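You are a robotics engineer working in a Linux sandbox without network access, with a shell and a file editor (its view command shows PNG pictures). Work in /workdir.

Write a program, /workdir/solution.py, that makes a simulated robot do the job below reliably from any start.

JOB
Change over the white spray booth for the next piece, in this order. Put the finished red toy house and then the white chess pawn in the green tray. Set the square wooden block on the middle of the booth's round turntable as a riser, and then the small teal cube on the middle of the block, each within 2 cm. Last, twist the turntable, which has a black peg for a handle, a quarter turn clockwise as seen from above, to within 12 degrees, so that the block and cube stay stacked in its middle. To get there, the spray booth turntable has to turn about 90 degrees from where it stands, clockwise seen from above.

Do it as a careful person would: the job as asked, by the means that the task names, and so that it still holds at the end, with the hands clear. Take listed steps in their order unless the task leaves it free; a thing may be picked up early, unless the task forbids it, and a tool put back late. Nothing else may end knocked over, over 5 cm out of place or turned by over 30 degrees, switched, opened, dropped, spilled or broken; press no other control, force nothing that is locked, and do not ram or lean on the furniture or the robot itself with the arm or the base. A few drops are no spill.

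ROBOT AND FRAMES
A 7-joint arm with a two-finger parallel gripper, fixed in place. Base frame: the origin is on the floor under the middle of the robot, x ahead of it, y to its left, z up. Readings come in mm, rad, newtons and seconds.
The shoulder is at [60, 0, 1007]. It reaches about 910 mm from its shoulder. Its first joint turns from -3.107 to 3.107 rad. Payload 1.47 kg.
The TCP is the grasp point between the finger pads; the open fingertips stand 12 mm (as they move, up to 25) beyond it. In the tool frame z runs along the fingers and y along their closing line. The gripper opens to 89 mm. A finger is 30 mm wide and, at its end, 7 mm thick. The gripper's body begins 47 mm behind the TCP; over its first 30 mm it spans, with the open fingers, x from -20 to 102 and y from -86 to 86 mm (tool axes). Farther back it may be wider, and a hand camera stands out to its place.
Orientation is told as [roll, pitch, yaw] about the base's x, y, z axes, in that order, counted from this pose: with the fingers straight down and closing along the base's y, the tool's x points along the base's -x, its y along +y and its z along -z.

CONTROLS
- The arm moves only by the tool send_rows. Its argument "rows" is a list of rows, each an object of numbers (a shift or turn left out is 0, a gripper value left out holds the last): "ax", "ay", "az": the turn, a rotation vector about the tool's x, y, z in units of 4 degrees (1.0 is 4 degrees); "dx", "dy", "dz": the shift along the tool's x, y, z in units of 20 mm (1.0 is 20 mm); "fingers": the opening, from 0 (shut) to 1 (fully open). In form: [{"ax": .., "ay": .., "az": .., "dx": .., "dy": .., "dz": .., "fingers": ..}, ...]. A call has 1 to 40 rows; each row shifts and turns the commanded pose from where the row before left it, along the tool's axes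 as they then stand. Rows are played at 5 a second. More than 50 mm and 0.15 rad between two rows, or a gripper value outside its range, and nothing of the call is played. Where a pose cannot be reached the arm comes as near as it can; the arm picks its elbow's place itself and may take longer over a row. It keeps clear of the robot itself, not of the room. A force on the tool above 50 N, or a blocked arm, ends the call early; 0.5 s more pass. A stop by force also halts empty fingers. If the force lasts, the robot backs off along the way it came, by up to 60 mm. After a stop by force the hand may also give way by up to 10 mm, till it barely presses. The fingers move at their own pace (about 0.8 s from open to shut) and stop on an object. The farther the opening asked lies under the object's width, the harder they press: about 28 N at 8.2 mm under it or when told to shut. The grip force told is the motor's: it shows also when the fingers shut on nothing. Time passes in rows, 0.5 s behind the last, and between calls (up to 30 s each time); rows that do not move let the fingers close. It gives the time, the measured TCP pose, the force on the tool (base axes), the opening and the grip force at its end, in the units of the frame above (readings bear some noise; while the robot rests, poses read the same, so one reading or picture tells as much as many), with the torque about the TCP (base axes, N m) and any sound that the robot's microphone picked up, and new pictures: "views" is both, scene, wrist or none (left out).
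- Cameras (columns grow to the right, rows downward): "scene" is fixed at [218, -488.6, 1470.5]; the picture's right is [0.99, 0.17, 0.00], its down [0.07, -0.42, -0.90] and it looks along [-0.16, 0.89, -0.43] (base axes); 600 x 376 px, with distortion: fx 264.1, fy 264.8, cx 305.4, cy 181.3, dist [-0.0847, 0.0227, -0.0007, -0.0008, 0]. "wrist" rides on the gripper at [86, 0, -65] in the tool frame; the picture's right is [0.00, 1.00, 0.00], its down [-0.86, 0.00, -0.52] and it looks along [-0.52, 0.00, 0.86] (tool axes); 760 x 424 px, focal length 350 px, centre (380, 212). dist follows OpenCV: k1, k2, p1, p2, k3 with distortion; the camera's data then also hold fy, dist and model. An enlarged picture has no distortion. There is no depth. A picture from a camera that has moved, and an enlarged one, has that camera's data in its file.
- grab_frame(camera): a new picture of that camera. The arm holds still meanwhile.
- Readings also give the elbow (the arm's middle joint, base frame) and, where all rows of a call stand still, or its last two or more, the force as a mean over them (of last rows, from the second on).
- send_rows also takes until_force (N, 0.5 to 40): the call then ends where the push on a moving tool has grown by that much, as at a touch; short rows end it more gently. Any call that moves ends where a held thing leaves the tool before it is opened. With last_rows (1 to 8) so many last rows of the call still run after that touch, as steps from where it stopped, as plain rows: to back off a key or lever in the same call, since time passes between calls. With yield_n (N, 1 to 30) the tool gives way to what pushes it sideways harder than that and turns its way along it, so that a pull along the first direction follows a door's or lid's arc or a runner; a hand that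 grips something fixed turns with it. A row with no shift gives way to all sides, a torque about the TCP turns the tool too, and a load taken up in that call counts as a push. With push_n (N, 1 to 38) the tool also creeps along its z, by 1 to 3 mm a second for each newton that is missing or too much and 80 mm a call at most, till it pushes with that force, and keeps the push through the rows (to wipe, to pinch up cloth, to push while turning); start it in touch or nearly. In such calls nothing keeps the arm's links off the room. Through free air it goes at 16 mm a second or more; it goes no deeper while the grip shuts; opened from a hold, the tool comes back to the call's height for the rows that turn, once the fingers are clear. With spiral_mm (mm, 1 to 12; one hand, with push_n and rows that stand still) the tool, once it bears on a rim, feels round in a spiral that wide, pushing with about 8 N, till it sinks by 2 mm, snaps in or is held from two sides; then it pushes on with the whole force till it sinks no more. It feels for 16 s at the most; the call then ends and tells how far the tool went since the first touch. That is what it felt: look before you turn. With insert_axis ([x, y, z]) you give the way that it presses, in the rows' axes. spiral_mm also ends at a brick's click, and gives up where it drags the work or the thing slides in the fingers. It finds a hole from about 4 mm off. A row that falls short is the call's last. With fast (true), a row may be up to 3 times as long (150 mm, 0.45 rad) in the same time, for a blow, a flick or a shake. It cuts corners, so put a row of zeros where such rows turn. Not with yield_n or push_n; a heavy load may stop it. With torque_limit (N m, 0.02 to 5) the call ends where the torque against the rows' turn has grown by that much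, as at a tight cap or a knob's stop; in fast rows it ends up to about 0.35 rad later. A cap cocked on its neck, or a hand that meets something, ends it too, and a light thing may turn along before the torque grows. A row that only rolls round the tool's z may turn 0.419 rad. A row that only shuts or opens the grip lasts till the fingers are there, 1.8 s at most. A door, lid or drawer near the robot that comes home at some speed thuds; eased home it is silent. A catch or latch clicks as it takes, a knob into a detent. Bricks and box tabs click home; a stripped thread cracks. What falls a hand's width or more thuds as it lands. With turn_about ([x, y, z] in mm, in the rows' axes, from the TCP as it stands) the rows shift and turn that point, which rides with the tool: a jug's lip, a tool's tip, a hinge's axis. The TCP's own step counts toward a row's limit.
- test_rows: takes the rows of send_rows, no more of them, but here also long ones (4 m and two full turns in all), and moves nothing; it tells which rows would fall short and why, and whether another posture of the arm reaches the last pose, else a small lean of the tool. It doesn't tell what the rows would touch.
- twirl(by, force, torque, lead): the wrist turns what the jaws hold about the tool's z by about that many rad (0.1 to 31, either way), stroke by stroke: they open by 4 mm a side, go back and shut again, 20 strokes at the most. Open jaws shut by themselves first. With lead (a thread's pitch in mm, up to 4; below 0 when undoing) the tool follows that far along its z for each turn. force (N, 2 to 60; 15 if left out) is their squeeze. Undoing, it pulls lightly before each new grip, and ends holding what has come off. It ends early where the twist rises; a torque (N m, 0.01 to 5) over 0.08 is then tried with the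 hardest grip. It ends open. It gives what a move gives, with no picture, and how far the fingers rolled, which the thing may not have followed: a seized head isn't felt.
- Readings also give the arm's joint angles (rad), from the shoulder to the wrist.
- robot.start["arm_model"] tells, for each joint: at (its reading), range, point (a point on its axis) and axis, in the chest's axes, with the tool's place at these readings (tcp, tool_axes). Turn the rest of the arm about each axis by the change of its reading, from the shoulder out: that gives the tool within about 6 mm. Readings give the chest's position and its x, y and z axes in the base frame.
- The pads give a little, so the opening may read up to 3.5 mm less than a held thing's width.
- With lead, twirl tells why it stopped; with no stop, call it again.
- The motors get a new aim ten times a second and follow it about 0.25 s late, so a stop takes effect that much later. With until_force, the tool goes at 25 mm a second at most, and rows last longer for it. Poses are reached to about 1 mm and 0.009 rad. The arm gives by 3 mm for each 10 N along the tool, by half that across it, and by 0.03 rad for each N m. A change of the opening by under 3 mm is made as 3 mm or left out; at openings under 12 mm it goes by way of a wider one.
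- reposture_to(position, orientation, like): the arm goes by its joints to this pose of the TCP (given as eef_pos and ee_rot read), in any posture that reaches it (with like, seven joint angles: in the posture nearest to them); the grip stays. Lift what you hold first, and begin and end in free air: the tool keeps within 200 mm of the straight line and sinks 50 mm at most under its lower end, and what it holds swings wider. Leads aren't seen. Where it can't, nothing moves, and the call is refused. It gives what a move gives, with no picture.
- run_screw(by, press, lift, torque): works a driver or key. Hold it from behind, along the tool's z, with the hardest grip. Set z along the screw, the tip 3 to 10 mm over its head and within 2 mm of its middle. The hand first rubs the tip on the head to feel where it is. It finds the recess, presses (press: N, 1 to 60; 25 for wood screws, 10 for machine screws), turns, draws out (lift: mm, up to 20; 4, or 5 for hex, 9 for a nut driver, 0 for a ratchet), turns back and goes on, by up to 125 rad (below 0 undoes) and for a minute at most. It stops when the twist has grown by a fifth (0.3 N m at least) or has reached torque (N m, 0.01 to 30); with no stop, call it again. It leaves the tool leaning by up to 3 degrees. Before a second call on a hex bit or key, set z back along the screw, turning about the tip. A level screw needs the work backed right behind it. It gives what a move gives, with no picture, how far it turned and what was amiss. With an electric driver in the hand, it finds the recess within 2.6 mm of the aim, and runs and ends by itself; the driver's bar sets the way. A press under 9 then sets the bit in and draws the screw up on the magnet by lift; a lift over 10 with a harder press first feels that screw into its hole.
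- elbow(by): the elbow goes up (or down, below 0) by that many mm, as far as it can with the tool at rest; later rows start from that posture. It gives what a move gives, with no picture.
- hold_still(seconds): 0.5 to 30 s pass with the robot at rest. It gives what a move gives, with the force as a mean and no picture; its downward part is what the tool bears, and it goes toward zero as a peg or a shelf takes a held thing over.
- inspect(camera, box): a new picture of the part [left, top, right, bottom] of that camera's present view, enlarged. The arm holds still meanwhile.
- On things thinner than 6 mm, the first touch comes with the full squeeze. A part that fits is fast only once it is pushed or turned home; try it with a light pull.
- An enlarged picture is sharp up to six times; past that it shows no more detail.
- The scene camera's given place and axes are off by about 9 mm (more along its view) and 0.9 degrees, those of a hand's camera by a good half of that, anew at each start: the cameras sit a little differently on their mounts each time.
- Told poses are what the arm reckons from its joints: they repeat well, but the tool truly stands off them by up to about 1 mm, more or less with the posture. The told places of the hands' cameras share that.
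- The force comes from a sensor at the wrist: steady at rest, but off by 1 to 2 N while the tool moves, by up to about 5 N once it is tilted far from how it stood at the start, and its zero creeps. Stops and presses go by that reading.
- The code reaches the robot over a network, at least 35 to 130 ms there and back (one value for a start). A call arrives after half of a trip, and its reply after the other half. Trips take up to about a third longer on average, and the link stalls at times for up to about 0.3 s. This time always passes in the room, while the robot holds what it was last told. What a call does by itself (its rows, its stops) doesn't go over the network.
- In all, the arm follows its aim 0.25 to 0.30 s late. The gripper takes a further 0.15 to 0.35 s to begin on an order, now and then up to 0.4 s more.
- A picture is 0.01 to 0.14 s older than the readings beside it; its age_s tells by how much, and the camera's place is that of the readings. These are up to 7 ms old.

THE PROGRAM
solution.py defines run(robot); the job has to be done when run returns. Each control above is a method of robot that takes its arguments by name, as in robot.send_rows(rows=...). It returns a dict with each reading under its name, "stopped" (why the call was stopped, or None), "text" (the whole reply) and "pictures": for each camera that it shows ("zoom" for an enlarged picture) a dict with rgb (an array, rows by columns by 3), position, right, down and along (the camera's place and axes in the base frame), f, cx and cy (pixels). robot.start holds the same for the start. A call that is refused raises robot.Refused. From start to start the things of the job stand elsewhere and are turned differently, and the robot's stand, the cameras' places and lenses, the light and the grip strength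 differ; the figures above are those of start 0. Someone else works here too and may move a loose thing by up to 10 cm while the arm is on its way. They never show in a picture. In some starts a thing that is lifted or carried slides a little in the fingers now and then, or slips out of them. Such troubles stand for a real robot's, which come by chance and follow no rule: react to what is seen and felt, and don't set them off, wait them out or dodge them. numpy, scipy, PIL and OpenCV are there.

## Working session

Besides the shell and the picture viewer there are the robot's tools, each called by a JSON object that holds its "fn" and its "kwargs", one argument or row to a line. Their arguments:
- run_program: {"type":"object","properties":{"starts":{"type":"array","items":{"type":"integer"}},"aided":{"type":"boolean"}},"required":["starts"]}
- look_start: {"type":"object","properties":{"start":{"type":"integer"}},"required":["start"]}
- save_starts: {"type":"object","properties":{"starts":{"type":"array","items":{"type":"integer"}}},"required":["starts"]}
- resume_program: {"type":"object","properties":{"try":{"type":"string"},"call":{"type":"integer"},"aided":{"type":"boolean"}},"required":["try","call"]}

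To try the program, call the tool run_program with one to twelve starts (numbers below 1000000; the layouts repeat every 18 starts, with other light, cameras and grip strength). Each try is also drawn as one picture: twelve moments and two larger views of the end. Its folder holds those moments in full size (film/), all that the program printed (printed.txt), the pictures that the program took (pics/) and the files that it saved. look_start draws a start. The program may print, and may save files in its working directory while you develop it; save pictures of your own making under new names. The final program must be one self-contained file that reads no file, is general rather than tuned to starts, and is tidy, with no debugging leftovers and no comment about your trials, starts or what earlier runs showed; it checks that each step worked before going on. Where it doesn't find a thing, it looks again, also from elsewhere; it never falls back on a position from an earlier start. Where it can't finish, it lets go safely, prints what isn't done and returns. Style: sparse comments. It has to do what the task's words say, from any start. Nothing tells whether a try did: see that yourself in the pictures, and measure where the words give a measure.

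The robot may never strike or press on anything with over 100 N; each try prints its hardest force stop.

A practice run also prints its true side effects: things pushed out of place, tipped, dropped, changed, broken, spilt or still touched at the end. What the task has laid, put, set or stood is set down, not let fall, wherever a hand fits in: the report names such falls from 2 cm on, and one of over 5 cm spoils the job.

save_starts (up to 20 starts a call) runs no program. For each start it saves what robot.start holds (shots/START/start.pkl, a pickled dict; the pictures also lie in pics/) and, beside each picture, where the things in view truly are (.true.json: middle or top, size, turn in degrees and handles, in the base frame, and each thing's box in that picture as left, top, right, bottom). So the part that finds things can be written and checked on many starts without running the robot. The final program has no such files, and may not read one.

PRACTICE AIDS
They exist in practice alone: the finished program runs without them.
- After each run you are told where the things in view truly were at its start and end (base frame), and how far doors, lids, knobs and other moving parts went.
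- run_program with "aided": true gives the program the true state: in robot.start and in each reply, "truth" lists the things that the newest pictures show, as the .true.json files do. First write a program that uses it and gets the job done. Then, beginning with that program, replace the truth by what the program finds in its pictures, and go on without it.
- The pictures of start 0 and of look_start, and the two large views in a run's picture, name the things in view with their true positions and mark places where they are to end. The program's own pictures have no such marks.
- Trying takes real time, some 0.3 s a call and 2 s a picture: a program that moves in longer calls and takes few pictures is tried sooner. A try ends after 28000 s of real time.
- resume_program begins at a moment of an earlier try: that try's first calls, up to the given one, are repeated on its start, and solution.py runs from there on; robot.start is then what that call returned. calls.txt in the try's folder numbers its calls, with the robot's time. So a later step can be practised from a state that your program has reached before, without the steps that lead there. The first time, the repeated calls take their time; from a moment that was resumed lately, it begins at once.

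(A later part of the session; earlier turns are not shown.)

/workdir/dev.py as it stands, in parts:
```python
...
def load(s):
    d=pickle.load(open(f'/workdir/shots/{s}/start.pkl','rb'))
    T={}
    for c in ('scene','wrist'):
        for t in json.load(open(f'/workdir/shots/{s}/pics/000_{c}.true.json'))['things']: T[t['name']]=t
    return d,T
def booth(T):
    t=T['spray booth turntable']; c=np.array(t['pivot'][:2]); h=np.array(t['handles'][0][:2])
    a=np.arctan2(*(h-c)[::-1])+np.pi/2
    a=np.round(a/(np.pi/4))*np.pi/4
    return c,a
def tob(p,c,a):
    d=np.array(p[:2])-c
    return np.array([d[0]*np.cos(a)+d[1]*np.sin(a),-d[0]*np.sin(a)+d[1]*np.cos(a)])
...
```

```bash
cd /workdir && cat src/c_match.py src/d_plan.py
```

```text
class Rest:
    """A kind of thing in one of the attitudes in which it can lie on a level top."""

    def __init__(self, parts, period, grips=(), roll=0.0, pitch=0.0, shown=None):
        turn = Rotation.from_euler("xy", [roll, pitch], degrees=True).as_matrix()
        points = np.vstack(parts) @ turn.T
        low, high = points.min(0), points.max(0)
        origin = np.r_[(low + high)[:2] / 2, low[2]]
        self.parts = [part @ turn.T - origin for part in shown or parts]
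        self.size, self.period = high - low, period * DEG
        self.grips = [(bearing(turn @ axis), width, turn @ point - origin)
                      for axis, width, point in grips if abs((turn @ axis)[2]) < 0.2]


@dataclass(frozen=True)
class Kind:
    name: str
    colour: str
    rests: tuple
    flat_top: bool = False


def make_kinds():
    x, y, z = np.eye(3)
    gable = [(-20, 0), (20, 0), (20, 26), (0, 44), (-20, 26)]
    house = [np.array([[a, b, c] for a, c in gable for b in (-16, 16)], float),
             cuboid((6.5, 13.5), (-3.5, 3.5), (30, 44))]
    walls = [(y, 32, 18 * z), (x, 40, 15 * z)]
    pawn = [lathe((15, 0), (15, 5), (9, 10)), lathe((9, 10), (5.5, 30)),
            lathe((5.5, 30), (10, 33), (5, 35)), lathe((5, 35), (8, 41), (8, 46), (1, 51))]
    block = [cuboid((-30, 30), (-30, 30), (-15, 15))]
    sides = [(x, 60, 0 * z), (y, 60, 0 * z)]
    cube = [cuboid((-12.5, 12.5), (-12.5, 12.5), (-12.5, 12.5))]
    tray = np.vstack([rounded_rectangle(200 - less, 130 - less, 15, height)
                      for less, height in ((10, 0), (0, 8), (0, 34))])
    return (
        Kind("house", "red", (Rest(house, 360, walls), Rest(house, 360, walls, pitch=90),
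                              Rest(house, 360, walls, pitch=-90), Rest(house, 360, walls, roll=90),
                              Rest(house, 360, walls, pitch=-138))),
        Kind("pawn", "white", (Rest(pawn, 0, [(y, 20, 34 * z)]),
                               Rest(pawn, 360, [(y, 30, 8 * z)], pitch=99))),
        Kind("block", "wood", (Rest(block, 90, sides), Rest(block, 180, sides, pitch=90)), True),
        Kind("cube", "teal", (Rest(cube, 90, [(x, 25, 0 * z), (y, 25, 0 * z)]),)),
        Kind("tray", "green", (Rest([tray], 180),)),
        Kind("peg", "black", (Rest([lathe((8, 0), (8, 35))], 0, [(y, 16, 22 * z)],
                                   shown=[lathe((8, 35))]),)),
        Kind("turntable", "any", (Rest([lathe((TABLE_R, 0), (TABLE_R, 10), sides=48)], 0),), True))


HOUSE, PAWN, BLOCK, CUBE, TRAY, PEG, TABLE = make_kinds()


@dataclass
class Thing:
    kind: Kind
    rest: Rest
    position: np.ndarray
    yaw: float = 0.0
    score: float = 0.0

    def parts(self):
        return [part @ spin(self.yaw).T + self.position for part in self.rest.parts]

    def middle(self):
        return self.position + UP * self.rest.size[2] / 2

    def top(self):
        return self.position[2] + self.rest.size[2]

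    def local(self, points):
        return (points - self.position) @ spin(self.yaw)

    def covers(self, points, inset=0.0):
        return np.all(np.abs(self.local(points)[..., :2]) < self.rest.size[:2] / 2 - inset, -1)


def outline(view, parts, count, flat_top=False):
    """Points on the outline of convex parts, their normals in the picture, and inner points."""
    if flat_top:
        parts = [parts[0], parts[0][parts[0][:, 2] > parts[0][:, 2].max() - 0.1]]
    hulls = []
    for part in parts:
        px = view.project(part)
        order = cv2.convexHull(px.astype(np.float32), returnPoints=False)[:, 0]
        step = np.roll(px[order], -1, 0) - px[order]
        hulls.append((part[order], px[order], unit(step[:, ::-1] * [1, -1]), np.hypot(*step.T)))
    spacing = sum(hull[3].sum() for hull in hulls) / (count * len(hulls) ** 0.5)
    points, normals, inner = [], [], []
    for k, (corners, _, normal, length) in enumerate(hulls):
        ends = np.cumsum(length)
        at = np.arange(min(spacing, ends[-1]) / 2, ends[-1], spacing)
        side = np.searchsorted(ends, at)
        share = ((ends[side] - at) / length[side])[:, None]
        p = share * corners[side] + (1 - share) * corners[(side + 1) % len(corners)]
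        keep = np.ones(len(p), bool)
        for j, (_, px, other, _) in enumerate(hulls):
            if j != k and not (flat_top and k == 0):
                depth = np.max(np.sum((view.project(p)[:, None] - px) * other, 2), 1)
                keep &= depth < -0.5 if flat_top else depth > 0.2 * np.sign(k - j)
        points.append(p[keep])
        normals.append(normal[side[keep]])
        middle = corners.mean(0)
        inner += [middle + 0.78 * (p[::2] - middle), middle + 0.4 * (p[1::4] - middle)]
    return np.vstack(points), np.vstack(normals), np.vstack(inner)


def edge_step(view, colour, points, normals, motions, reach):
    """The amounts of the given motions that bring outline points onto the nearest edges."""
    px = view.project(points)
    offsets = np.linspace(-reach, reach, 4 * reach + 1)
    probes = px[:, None] + offsets[:, None] * normals[:, None]
    strength = view.edge(colour, probes, normals[:, None]) * (lookup(view.clear, probes) > 0.99)
    peak = np.argmax(strength * np.exp(-0.7 * (offsets / reach) ** 2), 1)
    near = (np.abs(offsets - offsets[peak, None]) < 1.6) * strength ** 3 + 1e-15
    miss = near @ offsets / near.sum(1)
    weight = ramp(strength[np.arange(len(px)), peak], 0.006, 0.04) * view.sees(points)
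    slopes = np.stack([np.sum((view.project(points + m) - px) * normals, 1) for m in motions], 1)
    step = np.zeros(len(motions))
    for tolerance in (reach, reach / 2, 1.0):
        w = weight / (1 + ((miss - slopes @ step) / tolerance) ** 2)
        step = np.linalg.solve(slopes.T * w @ slopes + 0.3 * np.eye(len(step)), slopes.T * w @ miss)
    return step


def match_score(view, kind, parts):
    """From 0 to 1: sharp edges along the outline and the right colour within it."""
    points, normals, inner = outline(view, parts, 120, kind.flat_top)
    seen, filled = view.sees(points), view.sees(inner)
    if seen.mean() < 0.45 or not filled.any():
        return 0.0
    probes = view.project(points)[:, None] + np.array([-1, 0, 1, -4, 4])[:, None] * normals[:, None]
    strength = view.edge(kind.colour, probes, normals[:, None])
    sharp = ramp(strength[:, :3].max(1) - strength[:, 3:].mean(1), 0.004, 0.025)
    fill = lookup(view.colour(kind.colour), view.project(inner[filled])).mean()
    return float(sharp[seen].mean() * ramp(fill, 0.2, 0.85) * min(1, seen.mean() + 0.25))


def refine(view, thing, reaches=(6, 4, 2, 2)):
    kind, thing = thing.kind, Thing(thing.kind, thing.rest, thing.position.copy(), thing.yaw)
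    radius = np.linalg.norm(thing.rest.size[:2]) / 2
    for reach in reaches:
        points, normals, _ = outline(view, thing.parts(), 120, kind.flat_top)
        turning = np.cross(UP, points - thing.position) / radius * (thing.rest.period > 0)
        step = edge_step(view, kind.colour, points, normals, [*np.eye(3)[:2], turning], reach)
        thing.position[:2] += step[:2]
        thing.yaw += step[2] / radius
    thing.score = match_score(view, kind, thing.parts())
    return thing


def search(view, kind, rests, support, spots):
    """The best matches of a kind among candidate places, whose heights come from support."""
    key = "coarse " + kind.colour
    if key not in view.cache:
        angles = np.arange(8) * np.pi / 8
        grid = np.mgrid[:view.clear.shape[0], :view.clear.shape[1]][::-1].transpose(1, 2, 0)
        maps = [view.edge(kind.colour, grid, np.array([np.cos(a), np.sin(a)])) for a in angles]
        maps = [cv2.dilate(ramp(m, 0.008, 0.035).astype(np.float32), np.ones((4, 4))) for m in maps]
        view.cache[key] = np.where(view.clear > 0, np.stack(maps), 0.35)
    edges, colour = view.cache[key], np.where(view.clear > 0, view.colour(kind.colour), 0.55)
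    limit = np.array(view.clear.shape[::-1]) - 1

    def pixels(points, places):
        return np.clip(view.project(places[:, None] + points).round(), 0, limit).astype(int).T

    spots = np.c_[spots[:, :2], support(spots)]
    spots = spots[np.isfinite(spots[:, 2])]
    found = []
    for rest in rests:
        height = np.vstack(rest.parts)[:, 2].mean()
        core = lathe((0.2 * rest.size.min(), height), sides=5)
        places = spots[view.sees(spots + UP * height)]
        if not len(places):
            continue
        x, y = pixels(core, places)
        places = places[colour[y, x].mean(0) > 0.45]
        cells = np.unique(np.floor(places / [60, 60, 15]), axis=0, return_inverse=True)[1].ravel()
        turn = 6.0 / np.linalg.norm(rest.size[:2])
        for cell in np.unique(cells):
            group, best = places[cells == cell], Thing(kind, rest, None, score=-1)
            middle = group.mean(0)
            for yaw in np.arange(0, max(rest.period, turn), turn):
                parts = Thing(kind, rest, middle, yaw).parts()
                points, normals, inner = outline(view, parts, 40, kind.flat_top)
                bins = np.round(np.arctan2(*normals.T[::-1]) * 8 / np.pi).astype(int) % 8
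                x, y = pixels(points - middle, group)
                score = edges[bins[:, None], y, x].mean(0)
                x, y = pixels(inner[::2] - middle, group)
                score *= ramp(colour[y, x].mean(0), 0.2, 0.85)
                if score.max() > best.score:
                    best = Thing(kind, rest, group[score.argmax()], yaw, score.max())
            found.append(best)
    found.sort(key=lambda thing: -thing.score)
    return sorted((refine(view, thing) for thing in found[:8]), key=lambda thing: -thing.score)


def camera_shift(view, position, axes, opening):
    """How far the hand's camera sits from its told place, judged by the fingertips it sees."""
    def tips(offset):
        parts = [(part - offset) @ axes.T + position for part in finger_parts(opening)]
        points, normals, _ = outline(view, parts, 500)
        keep = ((points - position) @ axes + offset)[:, 2] > fingertip(opening) - 24
        return points[keep], normals[keep]

    def contrast(points, normals, gap):
        px, level = view.project(points), view.log[..., 1].copy()
        return ramp(lookup(level, px + gap * normals) - lookup(level, px - gap * normals), 0, 0.5)

    points, normals = tips(0)
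    offsets = cuboid(*[np.arange(-14, 14.1, 2)] * 3)
    offset = offsets[contrast(points - (offsets @ axes.T)[:, None], normals, 5).mean(1).argmax()]
    for reach in (8, 5, 3, 2):
        offset = offset - edge_step(view, "any", *tips(offset), axes.T, reach)
    return offset, float(contrast(*tips(offset), 2).mean())


# ---------------------------------------------------------------- planning
# A pose is (x, y, z, heading, tilt) of the TCP. Bodies are balls: (x, y, z, radius, least gap,
# wanted gap). Obstacles are upright boxes: (x, y, yaw, half x, half y, rounding, bottom, top).

class ArmModel:
    def __init__(self, start):
        model = start["arm_model"]
        chest, origin = np.array(start["chest axes"]), np.array(start["chest position"])
        self.at, self.range = np.array(model["at"]), np.array(model["range"])
        self.points = np.array(model["point"]) @ chest + origin
        self.axes = unit(np.array(model["axis"]) @ chest)
        self.tcp = np.array(model["tcp"]) @ chest + origin
        self.tool = (np.array(model["tool_axes"]) @ chest).T
        self.cross = np.cross(np.eye(3), self.axes[:, None])
        self.shoulder = self.points[1]

    def forward(self, q):
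        """TCP, tool axes, and each joint's point and axis, for many postures at once."""
        turn, shift = np.broadcast_to(np.eye(3), (len(q), 3, 3)), np.zeros((len(q), 3))
        points, axes = [], []
        for k, angle in enumerate((q - self.at).T[..., None, None]):
            points.append(turn @ self.points[k] + shift)
            axes.append(turn @ self.axes[k])
            cross = self.cross[k]
            turn = turn @ (np.eye(3) + np.sin(angle) * cross + (1 - np.cos(angle)) * (cross @ cross))
            shift = points[-1] - turn @ self.points[k]
        return turn @ self.tcp + shift, turn @ self.tool, np.stack(points, 1), np.stack(axes, 1)

    def track(self, q, poses, steps, free=1.0):
        """Postures near q that reach the poses, and what is left of the error in mm."""
        wanted = tool_axes(poses[:, 3], poses[:, 4])
        for k in range(steps + 1):
            tcp, tool, points, axes = self.forward(q)
            error = np.hstack([poses[:, :3] - tcp, 150 * np.cross(tool, wanted, axis=1).sum(2)])
            if k == steps:
                return q, np.linalg.norm(error, axis=1)
            slopes = np.concatenate([np.cross(axes, tcp[:, None] - points), 300 * axes], 2)
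            slopes = slopes * np.reshape(free, (-1, 1))
            system = slopes.transpose(0, 2, 1) @ slopes + 200 * np.eye(6)
            step = (slopes @ np.linalg.solve(system, error[..., None]))[..., 0]
            q = q + step * 0.5 / np.maximum(np.abs(step).max(1, keepdims=True), 0.5)

    def radial(self, points):
        return np.arctan2(points[..., 1] - self.shoulder[1], points[..., 0] - self.shoulder[0])

    def solve(self, poses):
        """Postures with the elbow on top."""
        q = np.tile([0, -0.2, 0, 2.1, 0, 1.2, 0], (len(poses), 1))
        q[:, 0] = self.radial(poses)
        q[:, 5] -= poses[:, 4]
        q[:, 6] = q[:, 0] - poses[:, 3]
        return self.track(q, poses, 14, free=[1, 1, 0, 1, 1, 1, 1])

    def slack(self, q, error):
        """1 where the joints have room to move, below 0 at a limit or with the arm stretched."""
        room = np.minimum(q - self.range[:, 0], self.range[:, 1] - q).min(1)
        return np.minimum.reduce([(room - 0.05) / 0.2, (q[:, 3] - 0.6) / 0.4, (4 - error) / 2])

    def balls(self, q):
        _, tool, points, axes = self.forward(q)
        elbow, wrist, forearm = points[:, 3], points[:, 5], axes[:, 4]
        corner = wrist - tool[..., 2] * 3 + np.cross(axes[:, 5], tool[..., 2]) * -76
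        flange = corner + tool[..., 2] * 70
        balls = [(corner, 53), (flange, 44), ((corner + wrist) / 2, 50), ((flange + wrist) / 2, 48),
                 (wrist + 25 * axes[:, 5], 46), (wrist - 25 * axes[:, 5], 46),
                 (elbow + 35 * axes[:, 3], 62), (elbow - 35 * axes[:, 3], 62),
                 ((wrist - 270 * forearm + elbow) / 2, 62)]
        balls += [(wrist - back * forearm, 52) for back in (55, 110, 165, 220)]
        return np.stack([np.c_[p, np.tile([r, 8, 40], (len(q), 1))] for p, r in balls], 1)


def hand_balls(opening):
    tip, half = fingertip(opening), opening / 2
    body = [(0, 0, -140, 46), (-36, 0, -74, 25), (-36, 0, -98, 25), (90, 0, -70, 28), (60, 0, -95, 18)]
    fingers = []
    for side in (-1, 1):
        body += [(0, side * 28, -70, 29), (0, side * 22, -105, 36),
                 (0, side * (half + 14), tip - 48, 15), (0, side * (half * 0.6 + 46), -62, 15)]
        fingers += [(x, side * (half + 3.5), tip - back, 4) for x in (-12, -4, 4, 12) for back in (3, 10)]
        fingers += [(x, side * (half + 5), tip - back, 6.5) for x in (-10, 0, 10) for back in (20, 32)]
    return (np.c_[body, np.tile([2, 16], (len(body), 1))],
            np.c_[fingers, np.tile([0, 10], (len(fingers), 1))])


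def thing_balls(thing):
    radius = 5.0
    x, y = thing.rest.size[:2] / 2 - radius + 1
    if thing.rest.period:
        ring = [p for p in cuboid(np.linspace(-x, x, 4), np.linspace(-y, y, 4), [radius])
                if abs(p[0]) > x - 1 or abs(p[1]) > y - 1]
    else:
        ring = lathe((x, radius), sides=8)
    return np.c_[ring @ spin(thing.yaw).T + thing.position, np.tile([radius, 0, 14], (len(ring), 1))]


def thing_boxes(thing):
    (x, y, z), (a, b) = thing.position, thing.rest.size[:2] / 2
    if thing.kind is not TRAY:
        return [(x, y, thing.yaw, a, b, 0 if thing.rest.period else a, z, thing.top())]
    walls = [((s * (a - 3), 0), (3, b)) for s in (-1, 1)] + [((0, s * (b - 3)), (a, 3)) for s in (-1, 1)]
    return [(*(spin(thing.yaw)[:2, :2] @ at + [x, y]), thing.yaw, *half, 0, z, thing.top())
            for at, half in walls]


def furniture_boxes(booth):
    def box(us, vs, zs):
        middle = booth.base(np.mean(us), np.mean(vs), 0)
        return (*middle[:2], booth.angle, np.ptp(us) / 2, np.ptp(vs) / 2, 0, *zs)

    deep, tall = (BOOTH_U, 400), (BENCH_Z, 1370)
    floors = [box((BENCH_U - 5, 400), (-2000, 2000), (0, BENCH_Z)),
              box(deep, (-BOOTH_V, BOOTH_V), (BENCH_Z, BOOTH_Z))]
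    walls = [box(deep, (BOOTH_V - 14, BOOTH_V + 2), tall), box(deep, (-BOOTH_V - 2, 14 - BOOTH_V), tall),
             box((BACK_U, 400), (-BOOTH_V, BOOTH_V), tall),
             box((BOOTH_U - 12, 400), (-BOOTH_V - 4, BOOTH_V + 4), (HEADER_Z, 1370)),
             box((BOOTH_U - 35, BOOTH_U), (-240, -200), (1305, 1355)),
             # The bench right of the booth is taken up by the sprayer and the press.
             box((BOOTH_U - 40, 400), (-1200, 4 - BOOTH_V), (BENCH_Z, 1120))]
    return floors, walls


def ease(balls, boxes):
    """Per leading index: 1 with all wanted gaps kept, 0 at a least gap, below 0 when too close."""
    balls = balls.astype(np.float32)
    x, y, z, radius, least, wanted = np.moveaxis(balls, -1, 0)
    nearest = np.full(x.shape, np.inf, np.float32)
    for bx, by, yaw, a, b, rounding, low, high in np.array(boxes, np.float32):
        dx, dy, c, s = x - bx, y - by, np.cos(yaw), np.sin(yaw)
        du, dv = np.abs(c * dx + s * dy) - (a - rounding), np.abs(c * dy - s * dx) - (b - rounding)
        flat = (np.hypot(np.maximum(du, 0), np.maximum(dv, 0))
                + np.minimum(np.maximum(du, dv), 0) - rounding)
        dz = np.maximum(low - z, z - high)
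        gap = np.hypot(np.maximum(flat, 0), np.maximum(dz, 0)) + np.minimum(np.maximum(flat, dz), 0)
        nearest = np.minimum(nearest, gap)
    return np.minimum(((nearest - radius - least) / (wanted - least)).min(-1), 1)


def carried(balls, poses):
    """Balls given in the tool frame, at each of the poses."""
    axes = tool_axes(poses[:, 3], poses[:, 4])
    out = np.tile(balls, (len(poses), 1, 1))
    out[..., :3] = balls[:, :3] @ axes.transpose(0, 2, 1) + poses[:, None, :3]
    return out


def penalty(easiness):
    return (1 - np.minimum(easiness, 1)) ** 2 + 20 * np.maximum(-easiness, 0) + 5 * (easiness < 0)


def span(a, b):
    """Length of a move, with turns counted as the hand's rim sweeps them."""
    return np.linalg.norm((b - a) * [1, 1, 1, 220, 220], axis=-1)


def raised(poses, height):
    return poses + np.multiply.outer(height, [0, 0, 1, 0, 0])


def grip_pose(point, floor, width, heading, tilt):
    """The pose that takes a point between the pads with the fingertips clear of the floor."""
    axes, tip = tool_axes(heading, tilt), fingertip(width)
    height = max(point[2] + (tip - 11) * np.cos(tilt),
                 floor + 3.5 + tip * np.cos(tilt) + 15 * np.sin(tilt))
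    behind = np.r_[axes[:2, 2], 0] * (tip - 11)
    return np.r_[(point - behind)[:2], height, heading, tilt]
```

```bash
cd /workdir && cat dev.py && cat t3.py && cat solution.py
```

```text
import json,pickle,numpy as np,cv2
def load(s):
    d=pickle.load(open(f'/workdir/shots/{s}/start.pkl','rb'))
    T={}
    for c in ('scene','wrist'):
        for t in json.load(open(f'/workdir/shots/{s}/pics/000_{c}.true.json'))['things']: T[t['name']]=t
    return d,T
def booth(T):
    t=T['spray booth turntable']; c=np.array(t['pivot'][:2]); h=np.array(t['handles'][0][:2])
    a=np.arctan2(*(h-c)[::-1])+np.pi/2
    a=np.round(a/(np.pi/4))*np.pi/4
    return c,a
def tob(p,c,a):
    d=np.array(p[:2])-c
    return np.array([d[0]*np.cos(a)+d[1]*np.sin(a),-d[0]*np.sin(a)+d[1]*np.cos(a)])
def fromb(q,c,a):
    q=np.atleast_2d(q).astype(float)
    return np.c_[c[0]+q[:,0]*np.cos(a)-q[:,1]*np.sin(a),c[1]+q[:,0]*np.sin(a)+q[:,1]*np.cos(a),q[:,2]]
def proj(p,P):
    R=np.array([p['right'],p['down'],p['along']]);q=(np.atleast_2d(P)-p['position'])@R.T
    x,y=q[:,0]/q[:,2],q[:,1]/q[:,2]
    if p.get('dist') is not None:
        k1,k2,p1,p2,k3=p['dist'];r=x*x+y*y;k=1+k1*r+k2*r*r+k3*r**3
        x,y=x*k+2*p1*x*y+p2*(r+2*x*x),y*k+p1*(r+2*y*y)+2*p2*x*y
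    return np.c_[p['cx']+p['f']*x,p['cy']+p.get('fy',p['f'])*y]
def mont(files,out,cols=2,k=1.0):
    ims=[cv2.imread(f) if isinstance(f,str) else f for f in files]
    ims=[cv2.resize(i,None,fx=k,fy=k,interpolation=cv2.INTER_AREA if k<1 else cv2.INTER_CUBIC) for i in ims]
    h=max(i.shape[0] for i in ims);w=max(i.shape[1] for i in ims)
    rows=-(-len(ims)//cols);m=np.zeros((rows*h,cols*w,3),np.uint8)
    for n,i in enumerate(ims): m[n//cols*h:n//cols*h+i.shape[0],n%cols*w:n%cols*w+i.shape[1]]=i
    cv2.imwrite(out,m)
def pic(path):
    j=json.load(open(path[:-4]+'.json'));p={k:(np.array(v) if isinstance(v,list) else v) for k,v in j.items()};p['rgb']=cv2.imread(path)[...,::-1].copy();return p
from dev import *;import time,sys,glob,re,ast
exec(''.join(open(f).read() for f in sorted(glob.glob('src/[abc]_*.py'))))
np.set_printoptions(suppress=True,precision=1,linewidth=170)
def draw(im,v,parts,col,flat=False):
    p,n,i=outline(v,parts,150,flat)
    for q in v.project(p): cv2.circle(im,np.int32(q*16),8,col,-1,cv2.LINE_AA,4)
def toolpose(P):
    A=np.array([P['right'],P['down'],P['along']]).T;C=np.array([[0,1,0],[-.8558,0,-.5173],[-.5173,0,.8558]]).T
    R=A@C.T;return P['position']-R@[86.2,0,-65.2],R
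NM={'toy house':HOUSE,'chess pawn':PAWN,'wooden block':BLOCK,'test cube':CUBE,'green tray':TRAY}
def truth_things(T):
    o={k:Thing(k,k.rests[0],np.array([*T[n]['centre'][:2],T[n]['foot_top_z'][0]]),T[n]['yaw']*DEG) for n,k in NM.items() if n in T}
    t=T['spray booth turntable'];o[TABLE]=Thing(TABLE,TABLE.rests[0],np.array(t['pivot']));o[PEG]=Thing(PEG,PEG.rests[0],np.array([*t['handles'][0][:2],930]))
    return o
if __name__=='__main__':
  for run,s in (('004_start2',2),('006_start13',13)):
    d,T=load(s);TT=truth_things(T);c,a=booth(T);o=[]
    fs=sorted(glob.glob(f'runs/{run}/pics/*wrist.png'))[1:12 if s==2 else 7]
    sh=[]
    for f in fs:
        P=pic(f);p,R=toolpose(P);sh.append(np.r_[camera_shift(View(P),p,R,OPEN)])
    print(np.array(sh).T);sh=np.median(sh,0)[:3]
    for f in fs:
        P=pic(f);p,R=toolpose(P);v=View(P,R@sh);fp=[x@R.T+p for x in finger_parts(OPEN)];v.hide(fp,5);im=P['rgb'][...,::-1].copy();draw(im,v,fp,(0,255,255))
        l=f[-13:-10]
        for k,t in TT.items():
            if not v.sees(t.middle()):continue
            g=np.mgrid[-40:41:2,-40:41:2].reshape(2,-1).T+t.position[:2];t0=time.time()
            r=search(v,k,k.rests[:1],lambda q:np.full(len(q),t.position[2]),g)
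            if r: r=r[0];l+=f" | {k.name} {r.score:.2f} {tob(r.position,c,a)-tob(t.position,c,a)} {np.degrees(wrap(r.yaw-t.yaw,r.rest.period or 1e-9)):.0f} {time.time()-t0:.1f}s";draw(im,v,r.parts(),(255,0,255),k.flat_top)
        print(l);o.append(im)
    if s==2: mont(o[1:7],'a.png',2)
import numpy as np
def run(robot):
    T={t['name']:t for t in robot.start['truth']}
    def pj(pic,P):
        q=np.array([pic['right'],pic['down'],pic['along']])@(np.array(P)-pic['position']);return np.array([pic['cx'],pic['cy']])+pic['f']*q[:2]/q[2]
    def zoom(cam,P,w,h):
        pic=robot.start['pictures'][cam];x,y=pj(pic,P);H,W=pic['rgb'].shape[:2]
        box=[int(max(0,x-w)),int(max(0,y-h)),int(min(W,x+w)),int(min(H,y+h))]
        robot.inspect(camera=cam,box=box)
    zoom('scene',T['chess pawn']['centre'],40,30)
    zoom('wrist',T['chess pawn']['centre'],60,40)
    zoom('scene',T['spray booth turntable']['centre'],70,45)
    zoom('scene',T['green tray']['centre'],80,50)
```

```bash
cd /workdir && cat ex2.py; ls runs; cat runs/007*/calls.txt | head -40; python3 -c "
from dev import *
for s in range(18):
    d,T=load(s);c,a=booth(T)
    o=f'{s} a={np.degrees(a):.0f} sh={tob([60,0],c,a).round()} '
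    for n in T:
        if n in('toy house','chess pawn','wooden block','test cube','green tray'): o+=f' {n.split()[-1]}={tob(T[n][\"centre\"],c,a).round().astype(int)}/{(T[n][\"yaw\"]-np.degrees(a)):.0f}'
    print(o)
print(list(T))
"
```

```text
import pickle
def run(robot):
    st=[robot.start]; log=[]; K=Kin(robot.start)
    T={t['name']:t for t in robot.start['truth']}
    tt=T['spray booth turntable']; c=np.array(tt['pivot'][:2]); hh=np.array(tt['handles'][0][:2])
    a=np.arctan2(*(hh-c)[::-1])+np.pi/2
    def B(u,v,z): return np.array([c[0]+u*np.cos(a)-v*np.sin(a),c[1]+u*np.sin(a)+v*np.cos(a),z])
    def rec(r,tag):
        st[0]=r; print(tag,r['t'],r['eef_pos'],r['ee_rot'],r['joint angles'],r['elbow'],r['wrist_force'],r['stopped'])
        log.append((tag,r))
    def pose(): return np.array(st[0]['eef_pos']),Rot.from_euler('xyz',st[0]['ee_rot']).as_matrix()@R0
    def go(p,R,tag,step=30,**k):
        p0,Ra=pose(); w=Rot.from_matrix(Ra.T@R).as_rotvec()
        n=int(max(1,np.ceil(np.linalg.norm(p-p0)/step),np.ceil(np.linalg.norm(w)/.12)))
        rows=[]
        for i in range(n):
            d=(Ra@Rot.from_rotvec(w*i/n).as_matrix()).T@(p-p0)/n/20; r=np.degrees(w/n)/4
            rows.append(dict(dx=d[0],dy=d[1],dz=d[2],ax=r[0],ay=r[1],az=r[2]))
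        rows=[{a:float(b) for a,b in r.items()} for r in rows]
        pass
        rec(robot.send_rows(rows=rows,**k),tag)
        p1,R1=pose(); print('   err',np.round(p1-p,1),np.degrees(Rot.from_matrix(R1.T@R).magnitude()),'q3=0:',np.round(K.ik(p,R,[head(p),-.5,0,2.3,0,1,0])[0],2))
    def head(p): return np.arctan2(p[1],p[0]-60)
    S=np.array([60,0,0.])
    p,R=pose(); d=(p-S)[:2]; az=np.arctan2(d[1],d[0])
    go(np.array([60+300*np.cos(az),300*np.sin(az),1170]),R,'back')
    p=B(-310,0,1120); h=head(p); R=ori(h,np.radians(25))
    q=K.ik(p,R,[h,-.5,0,2.3,0,1,0])[0]
    try:
        r=robot.reposture_to(position=p.tolist(),orientation=Rot.from_matrix(R@R0).as_euler('xyz').tolist(),like=q.tolist()); rec(r,'repost'); pass
    except robot.Refused as e:
        print(e)
        p0,Ra=pose()
        go(p0,ori(az+np.pi/2*np.sign(st[0]['joint angles'][6])*-1,0),'spin')
        go(p0,ori(az,0),'spin')
        go(p,R,'there')

    def pj(pic,P):
        q=np.array([pic['right'],pic['down'],pic['along']])@(np.array(P)-pic['position']);return np.array([pic['cx'],pic['cy']])+pic['f']*q[:2]/q[2]
    def zoom(cam,P,w,h):
        pic=robot.grab_frame(camera=cam)['pictures'][cam];x,y=pj(pic,P);H,W=pic['rgb'].shape[:2]
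        box=[int(max(0,x-w)),int(max(0,y-h)),int(min(W,x+w)),int(min(H,y+h))]
        r=robot.inspect(camera=cam,box=box);print(box,r['pictures']['zoom']['rgb'].shape,r['pictures']['zoom']['f'])
    cam=robot.start['pictures']['scene']['position']
    p=np.array([400,120,1130.]);v=p+[0,0,100]-cam;hv=np.arctan2(v[1],v[0])
    for hh,t in ():
        R=ori(hh,t);go(p,R,'show');zoom('scene',p-R[:,2]*130,150,110)
    for n in ('chess pawn','toy house'):
        hp=np.array(T[n]['centre']); h=head(hp) if n=='chess pawn' else 0
        if n=='chess pawn':
            go(B(-290,-100,1050),ori(h,np.radians(20)),'via')
            go(hp+[-40*np.cos(h),-40*np.sin(h),70],ori(h,np.radians(20)),n);zoom('wrist',hp,80,80)
            go(hp+[-70*np.cos(h),-70*np.sin(h),30],ori(h,np.radians(50)),n);zoom('wrist',hp,80,80)
            go(hp+[-0*np.cos(h),-0*np.sin(h),100],ori(h,np.radians(20)),n)
            go(B(-230,100,1060),ori(0,np.radians(35)),n)
        else:
            go(hp+[-30,0,60],ori(h,np.radians(35)),n);zoom('wrist',hp,90,90)
            go(hp+[-90,0,30],ori(h,np.radians(60)),n);zoom('wrist',hp,90,90)
            go(hp+[-30,-110,50],ori(h,np.radians(40)),n);zoom('wrist',hp,90,90)
    go(B(-150,0,1000),ori(0,np.radians(35)),'f',views='wrist')
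    for f in (.7,.35,0):
        rec(robot.send_rows(rows=[dict(fingers=f)],views='wrist'),'grip');print(st[0]['gripper_width'],st[0]['gripper_force'])
    pickle.dump(log,open('log.pkl','wb'))
002_start13
003_start2
004_start2
005_start13
006_start13
007_start4
1 0.1 s inspect
2 0.1 s inspect
3 0.2 s inspect
4 0.3 s inspect
0 a=45 sh=[-568.  158.]  house=[ 48 -17]/-115 tray=[-87 402]/-87 pawn=[-187   63]/19 block=[-247  255]/-219 cube=[-284  136]/80
1 a=-45 sh=[-668. -107.]  house=[-26 -19]/2 tray=[-117  395]/-106 pawn=[-176   28]/32 block=[-285  302]/96 cube=[-263  171]/76
2 a=45 sh=[-668. -143.]  house=[-25 -71]/-105 tray=[-146  402]/-16 pawn=[-228   64]/2 block=[-272  218]/111 cube=[-244  142]/100
3 a=45 sh=[-717. -192.]  house=[-62 -12]/-157 tray=[-192  379]/-22 pawn=[-267  -88]/82 block=[-192  198]/-77 cube=[-284  231]/113
4 a=0 sh=[-600. -150.]  house=[-24 -53]/-108 tray=[-228  384]/89 pawn=[-257 -274]/26 block=[-233  174]/-9 cube=[-239  240]/78
5 a=45 sh=[-618. -192.]  house=[-48  59]/-210 tray=[-142  398]/-143 pawn=[-185   42]/83 block=[-216  215]/89 cube=[-266   92]/-87
6 a=0 sh=[-600. -100.]  house=[-56  64]/-112 tray=[-216  389]/58 pawn=[-258 -291]/-16 block=[-267  133]/-88 cube=[-257   57]/12
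7 a=45 sh=[-668. -143.]  house=[-52 -54]/80 tray=[-200  388]/-14 pawn=[-257  -64]/-79 block=[-232  238]/-7 cube=[-240  114]/-55
8 a=0 sh=[-600. -150.]  house=[ 53 -27]/-166 tray=[-203  378]/-160 pawn=[-179  109]/-50 block=[-256  147]/-61 cube=[-265   63]/0
9 a=45 sh=[-668.  158.]  house=[-66   9]/-121 tray=[-52 391]/30 pawn=[-273 -106]/-211 block=[-187  140]/-168 cube=[-261   97]/-187
10 a=45 sh=[-617.  207.]  house=[-42  33]/-216 tray=[-45 381]/18 pawn=[-165  118]/134 block=[-247  200]/-124 cube=[-276   99]/83
11 a=45 sh=[-668. -143.]  house=[26 -2]/4 tray=[-193  409]/-197 pawn=[-200   -2]/-198 block=[-254  185]/-96 cube=[-251  110]/6
12 a=0 sh=[-650. -150.]  house=[ 50 -28]/-161 tray=[-199  384]/-66 pawn=[-249 -222]/63 block=[-279  153]/31 cube=[-250   54]/141
13 a=0 sh=[-600. -150.]  house=[-52  55]/180 tray=[-187  384]/-92 pawn=[-200 -231]/63 block=[-259  211]/-116 cube=[-246   83]/39
14 a=45 sh=[-617.    8.]  house=[-18  48]/-42 tray=[-222  345]/5 pawn=[-221  -53]/-173 block=[-247  218]/-173 cube=[-249  146]/-28
15 a=45 sh=[-568.  158.]  house=[-58 -10]/4 tray=[-79 387]/5 pawn=[-172 -111]/57 block=[-241  196]/-115 cube=[-289  118]/12
16 a=-45 sh=[-617. -108.]  house=[-57 -42]/-95 tray=[-150  410]/168 pawn=[-270 -146]/-55 block=[-202  185]/102 cube=[-252  279]/42
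17 a=45 sh=[-668.  -92.]  house=[-25 -16]/-110 tray=[-202  378]/-164 pawn=[-210   71]/-37 block=[-255  207]/-59 cube=[-268  107]/66
['toy house', 'green tray', 'chess pawn', 'wooden block', 'spray booth turntable top', 'test cube', 'spray booth turntable']
```

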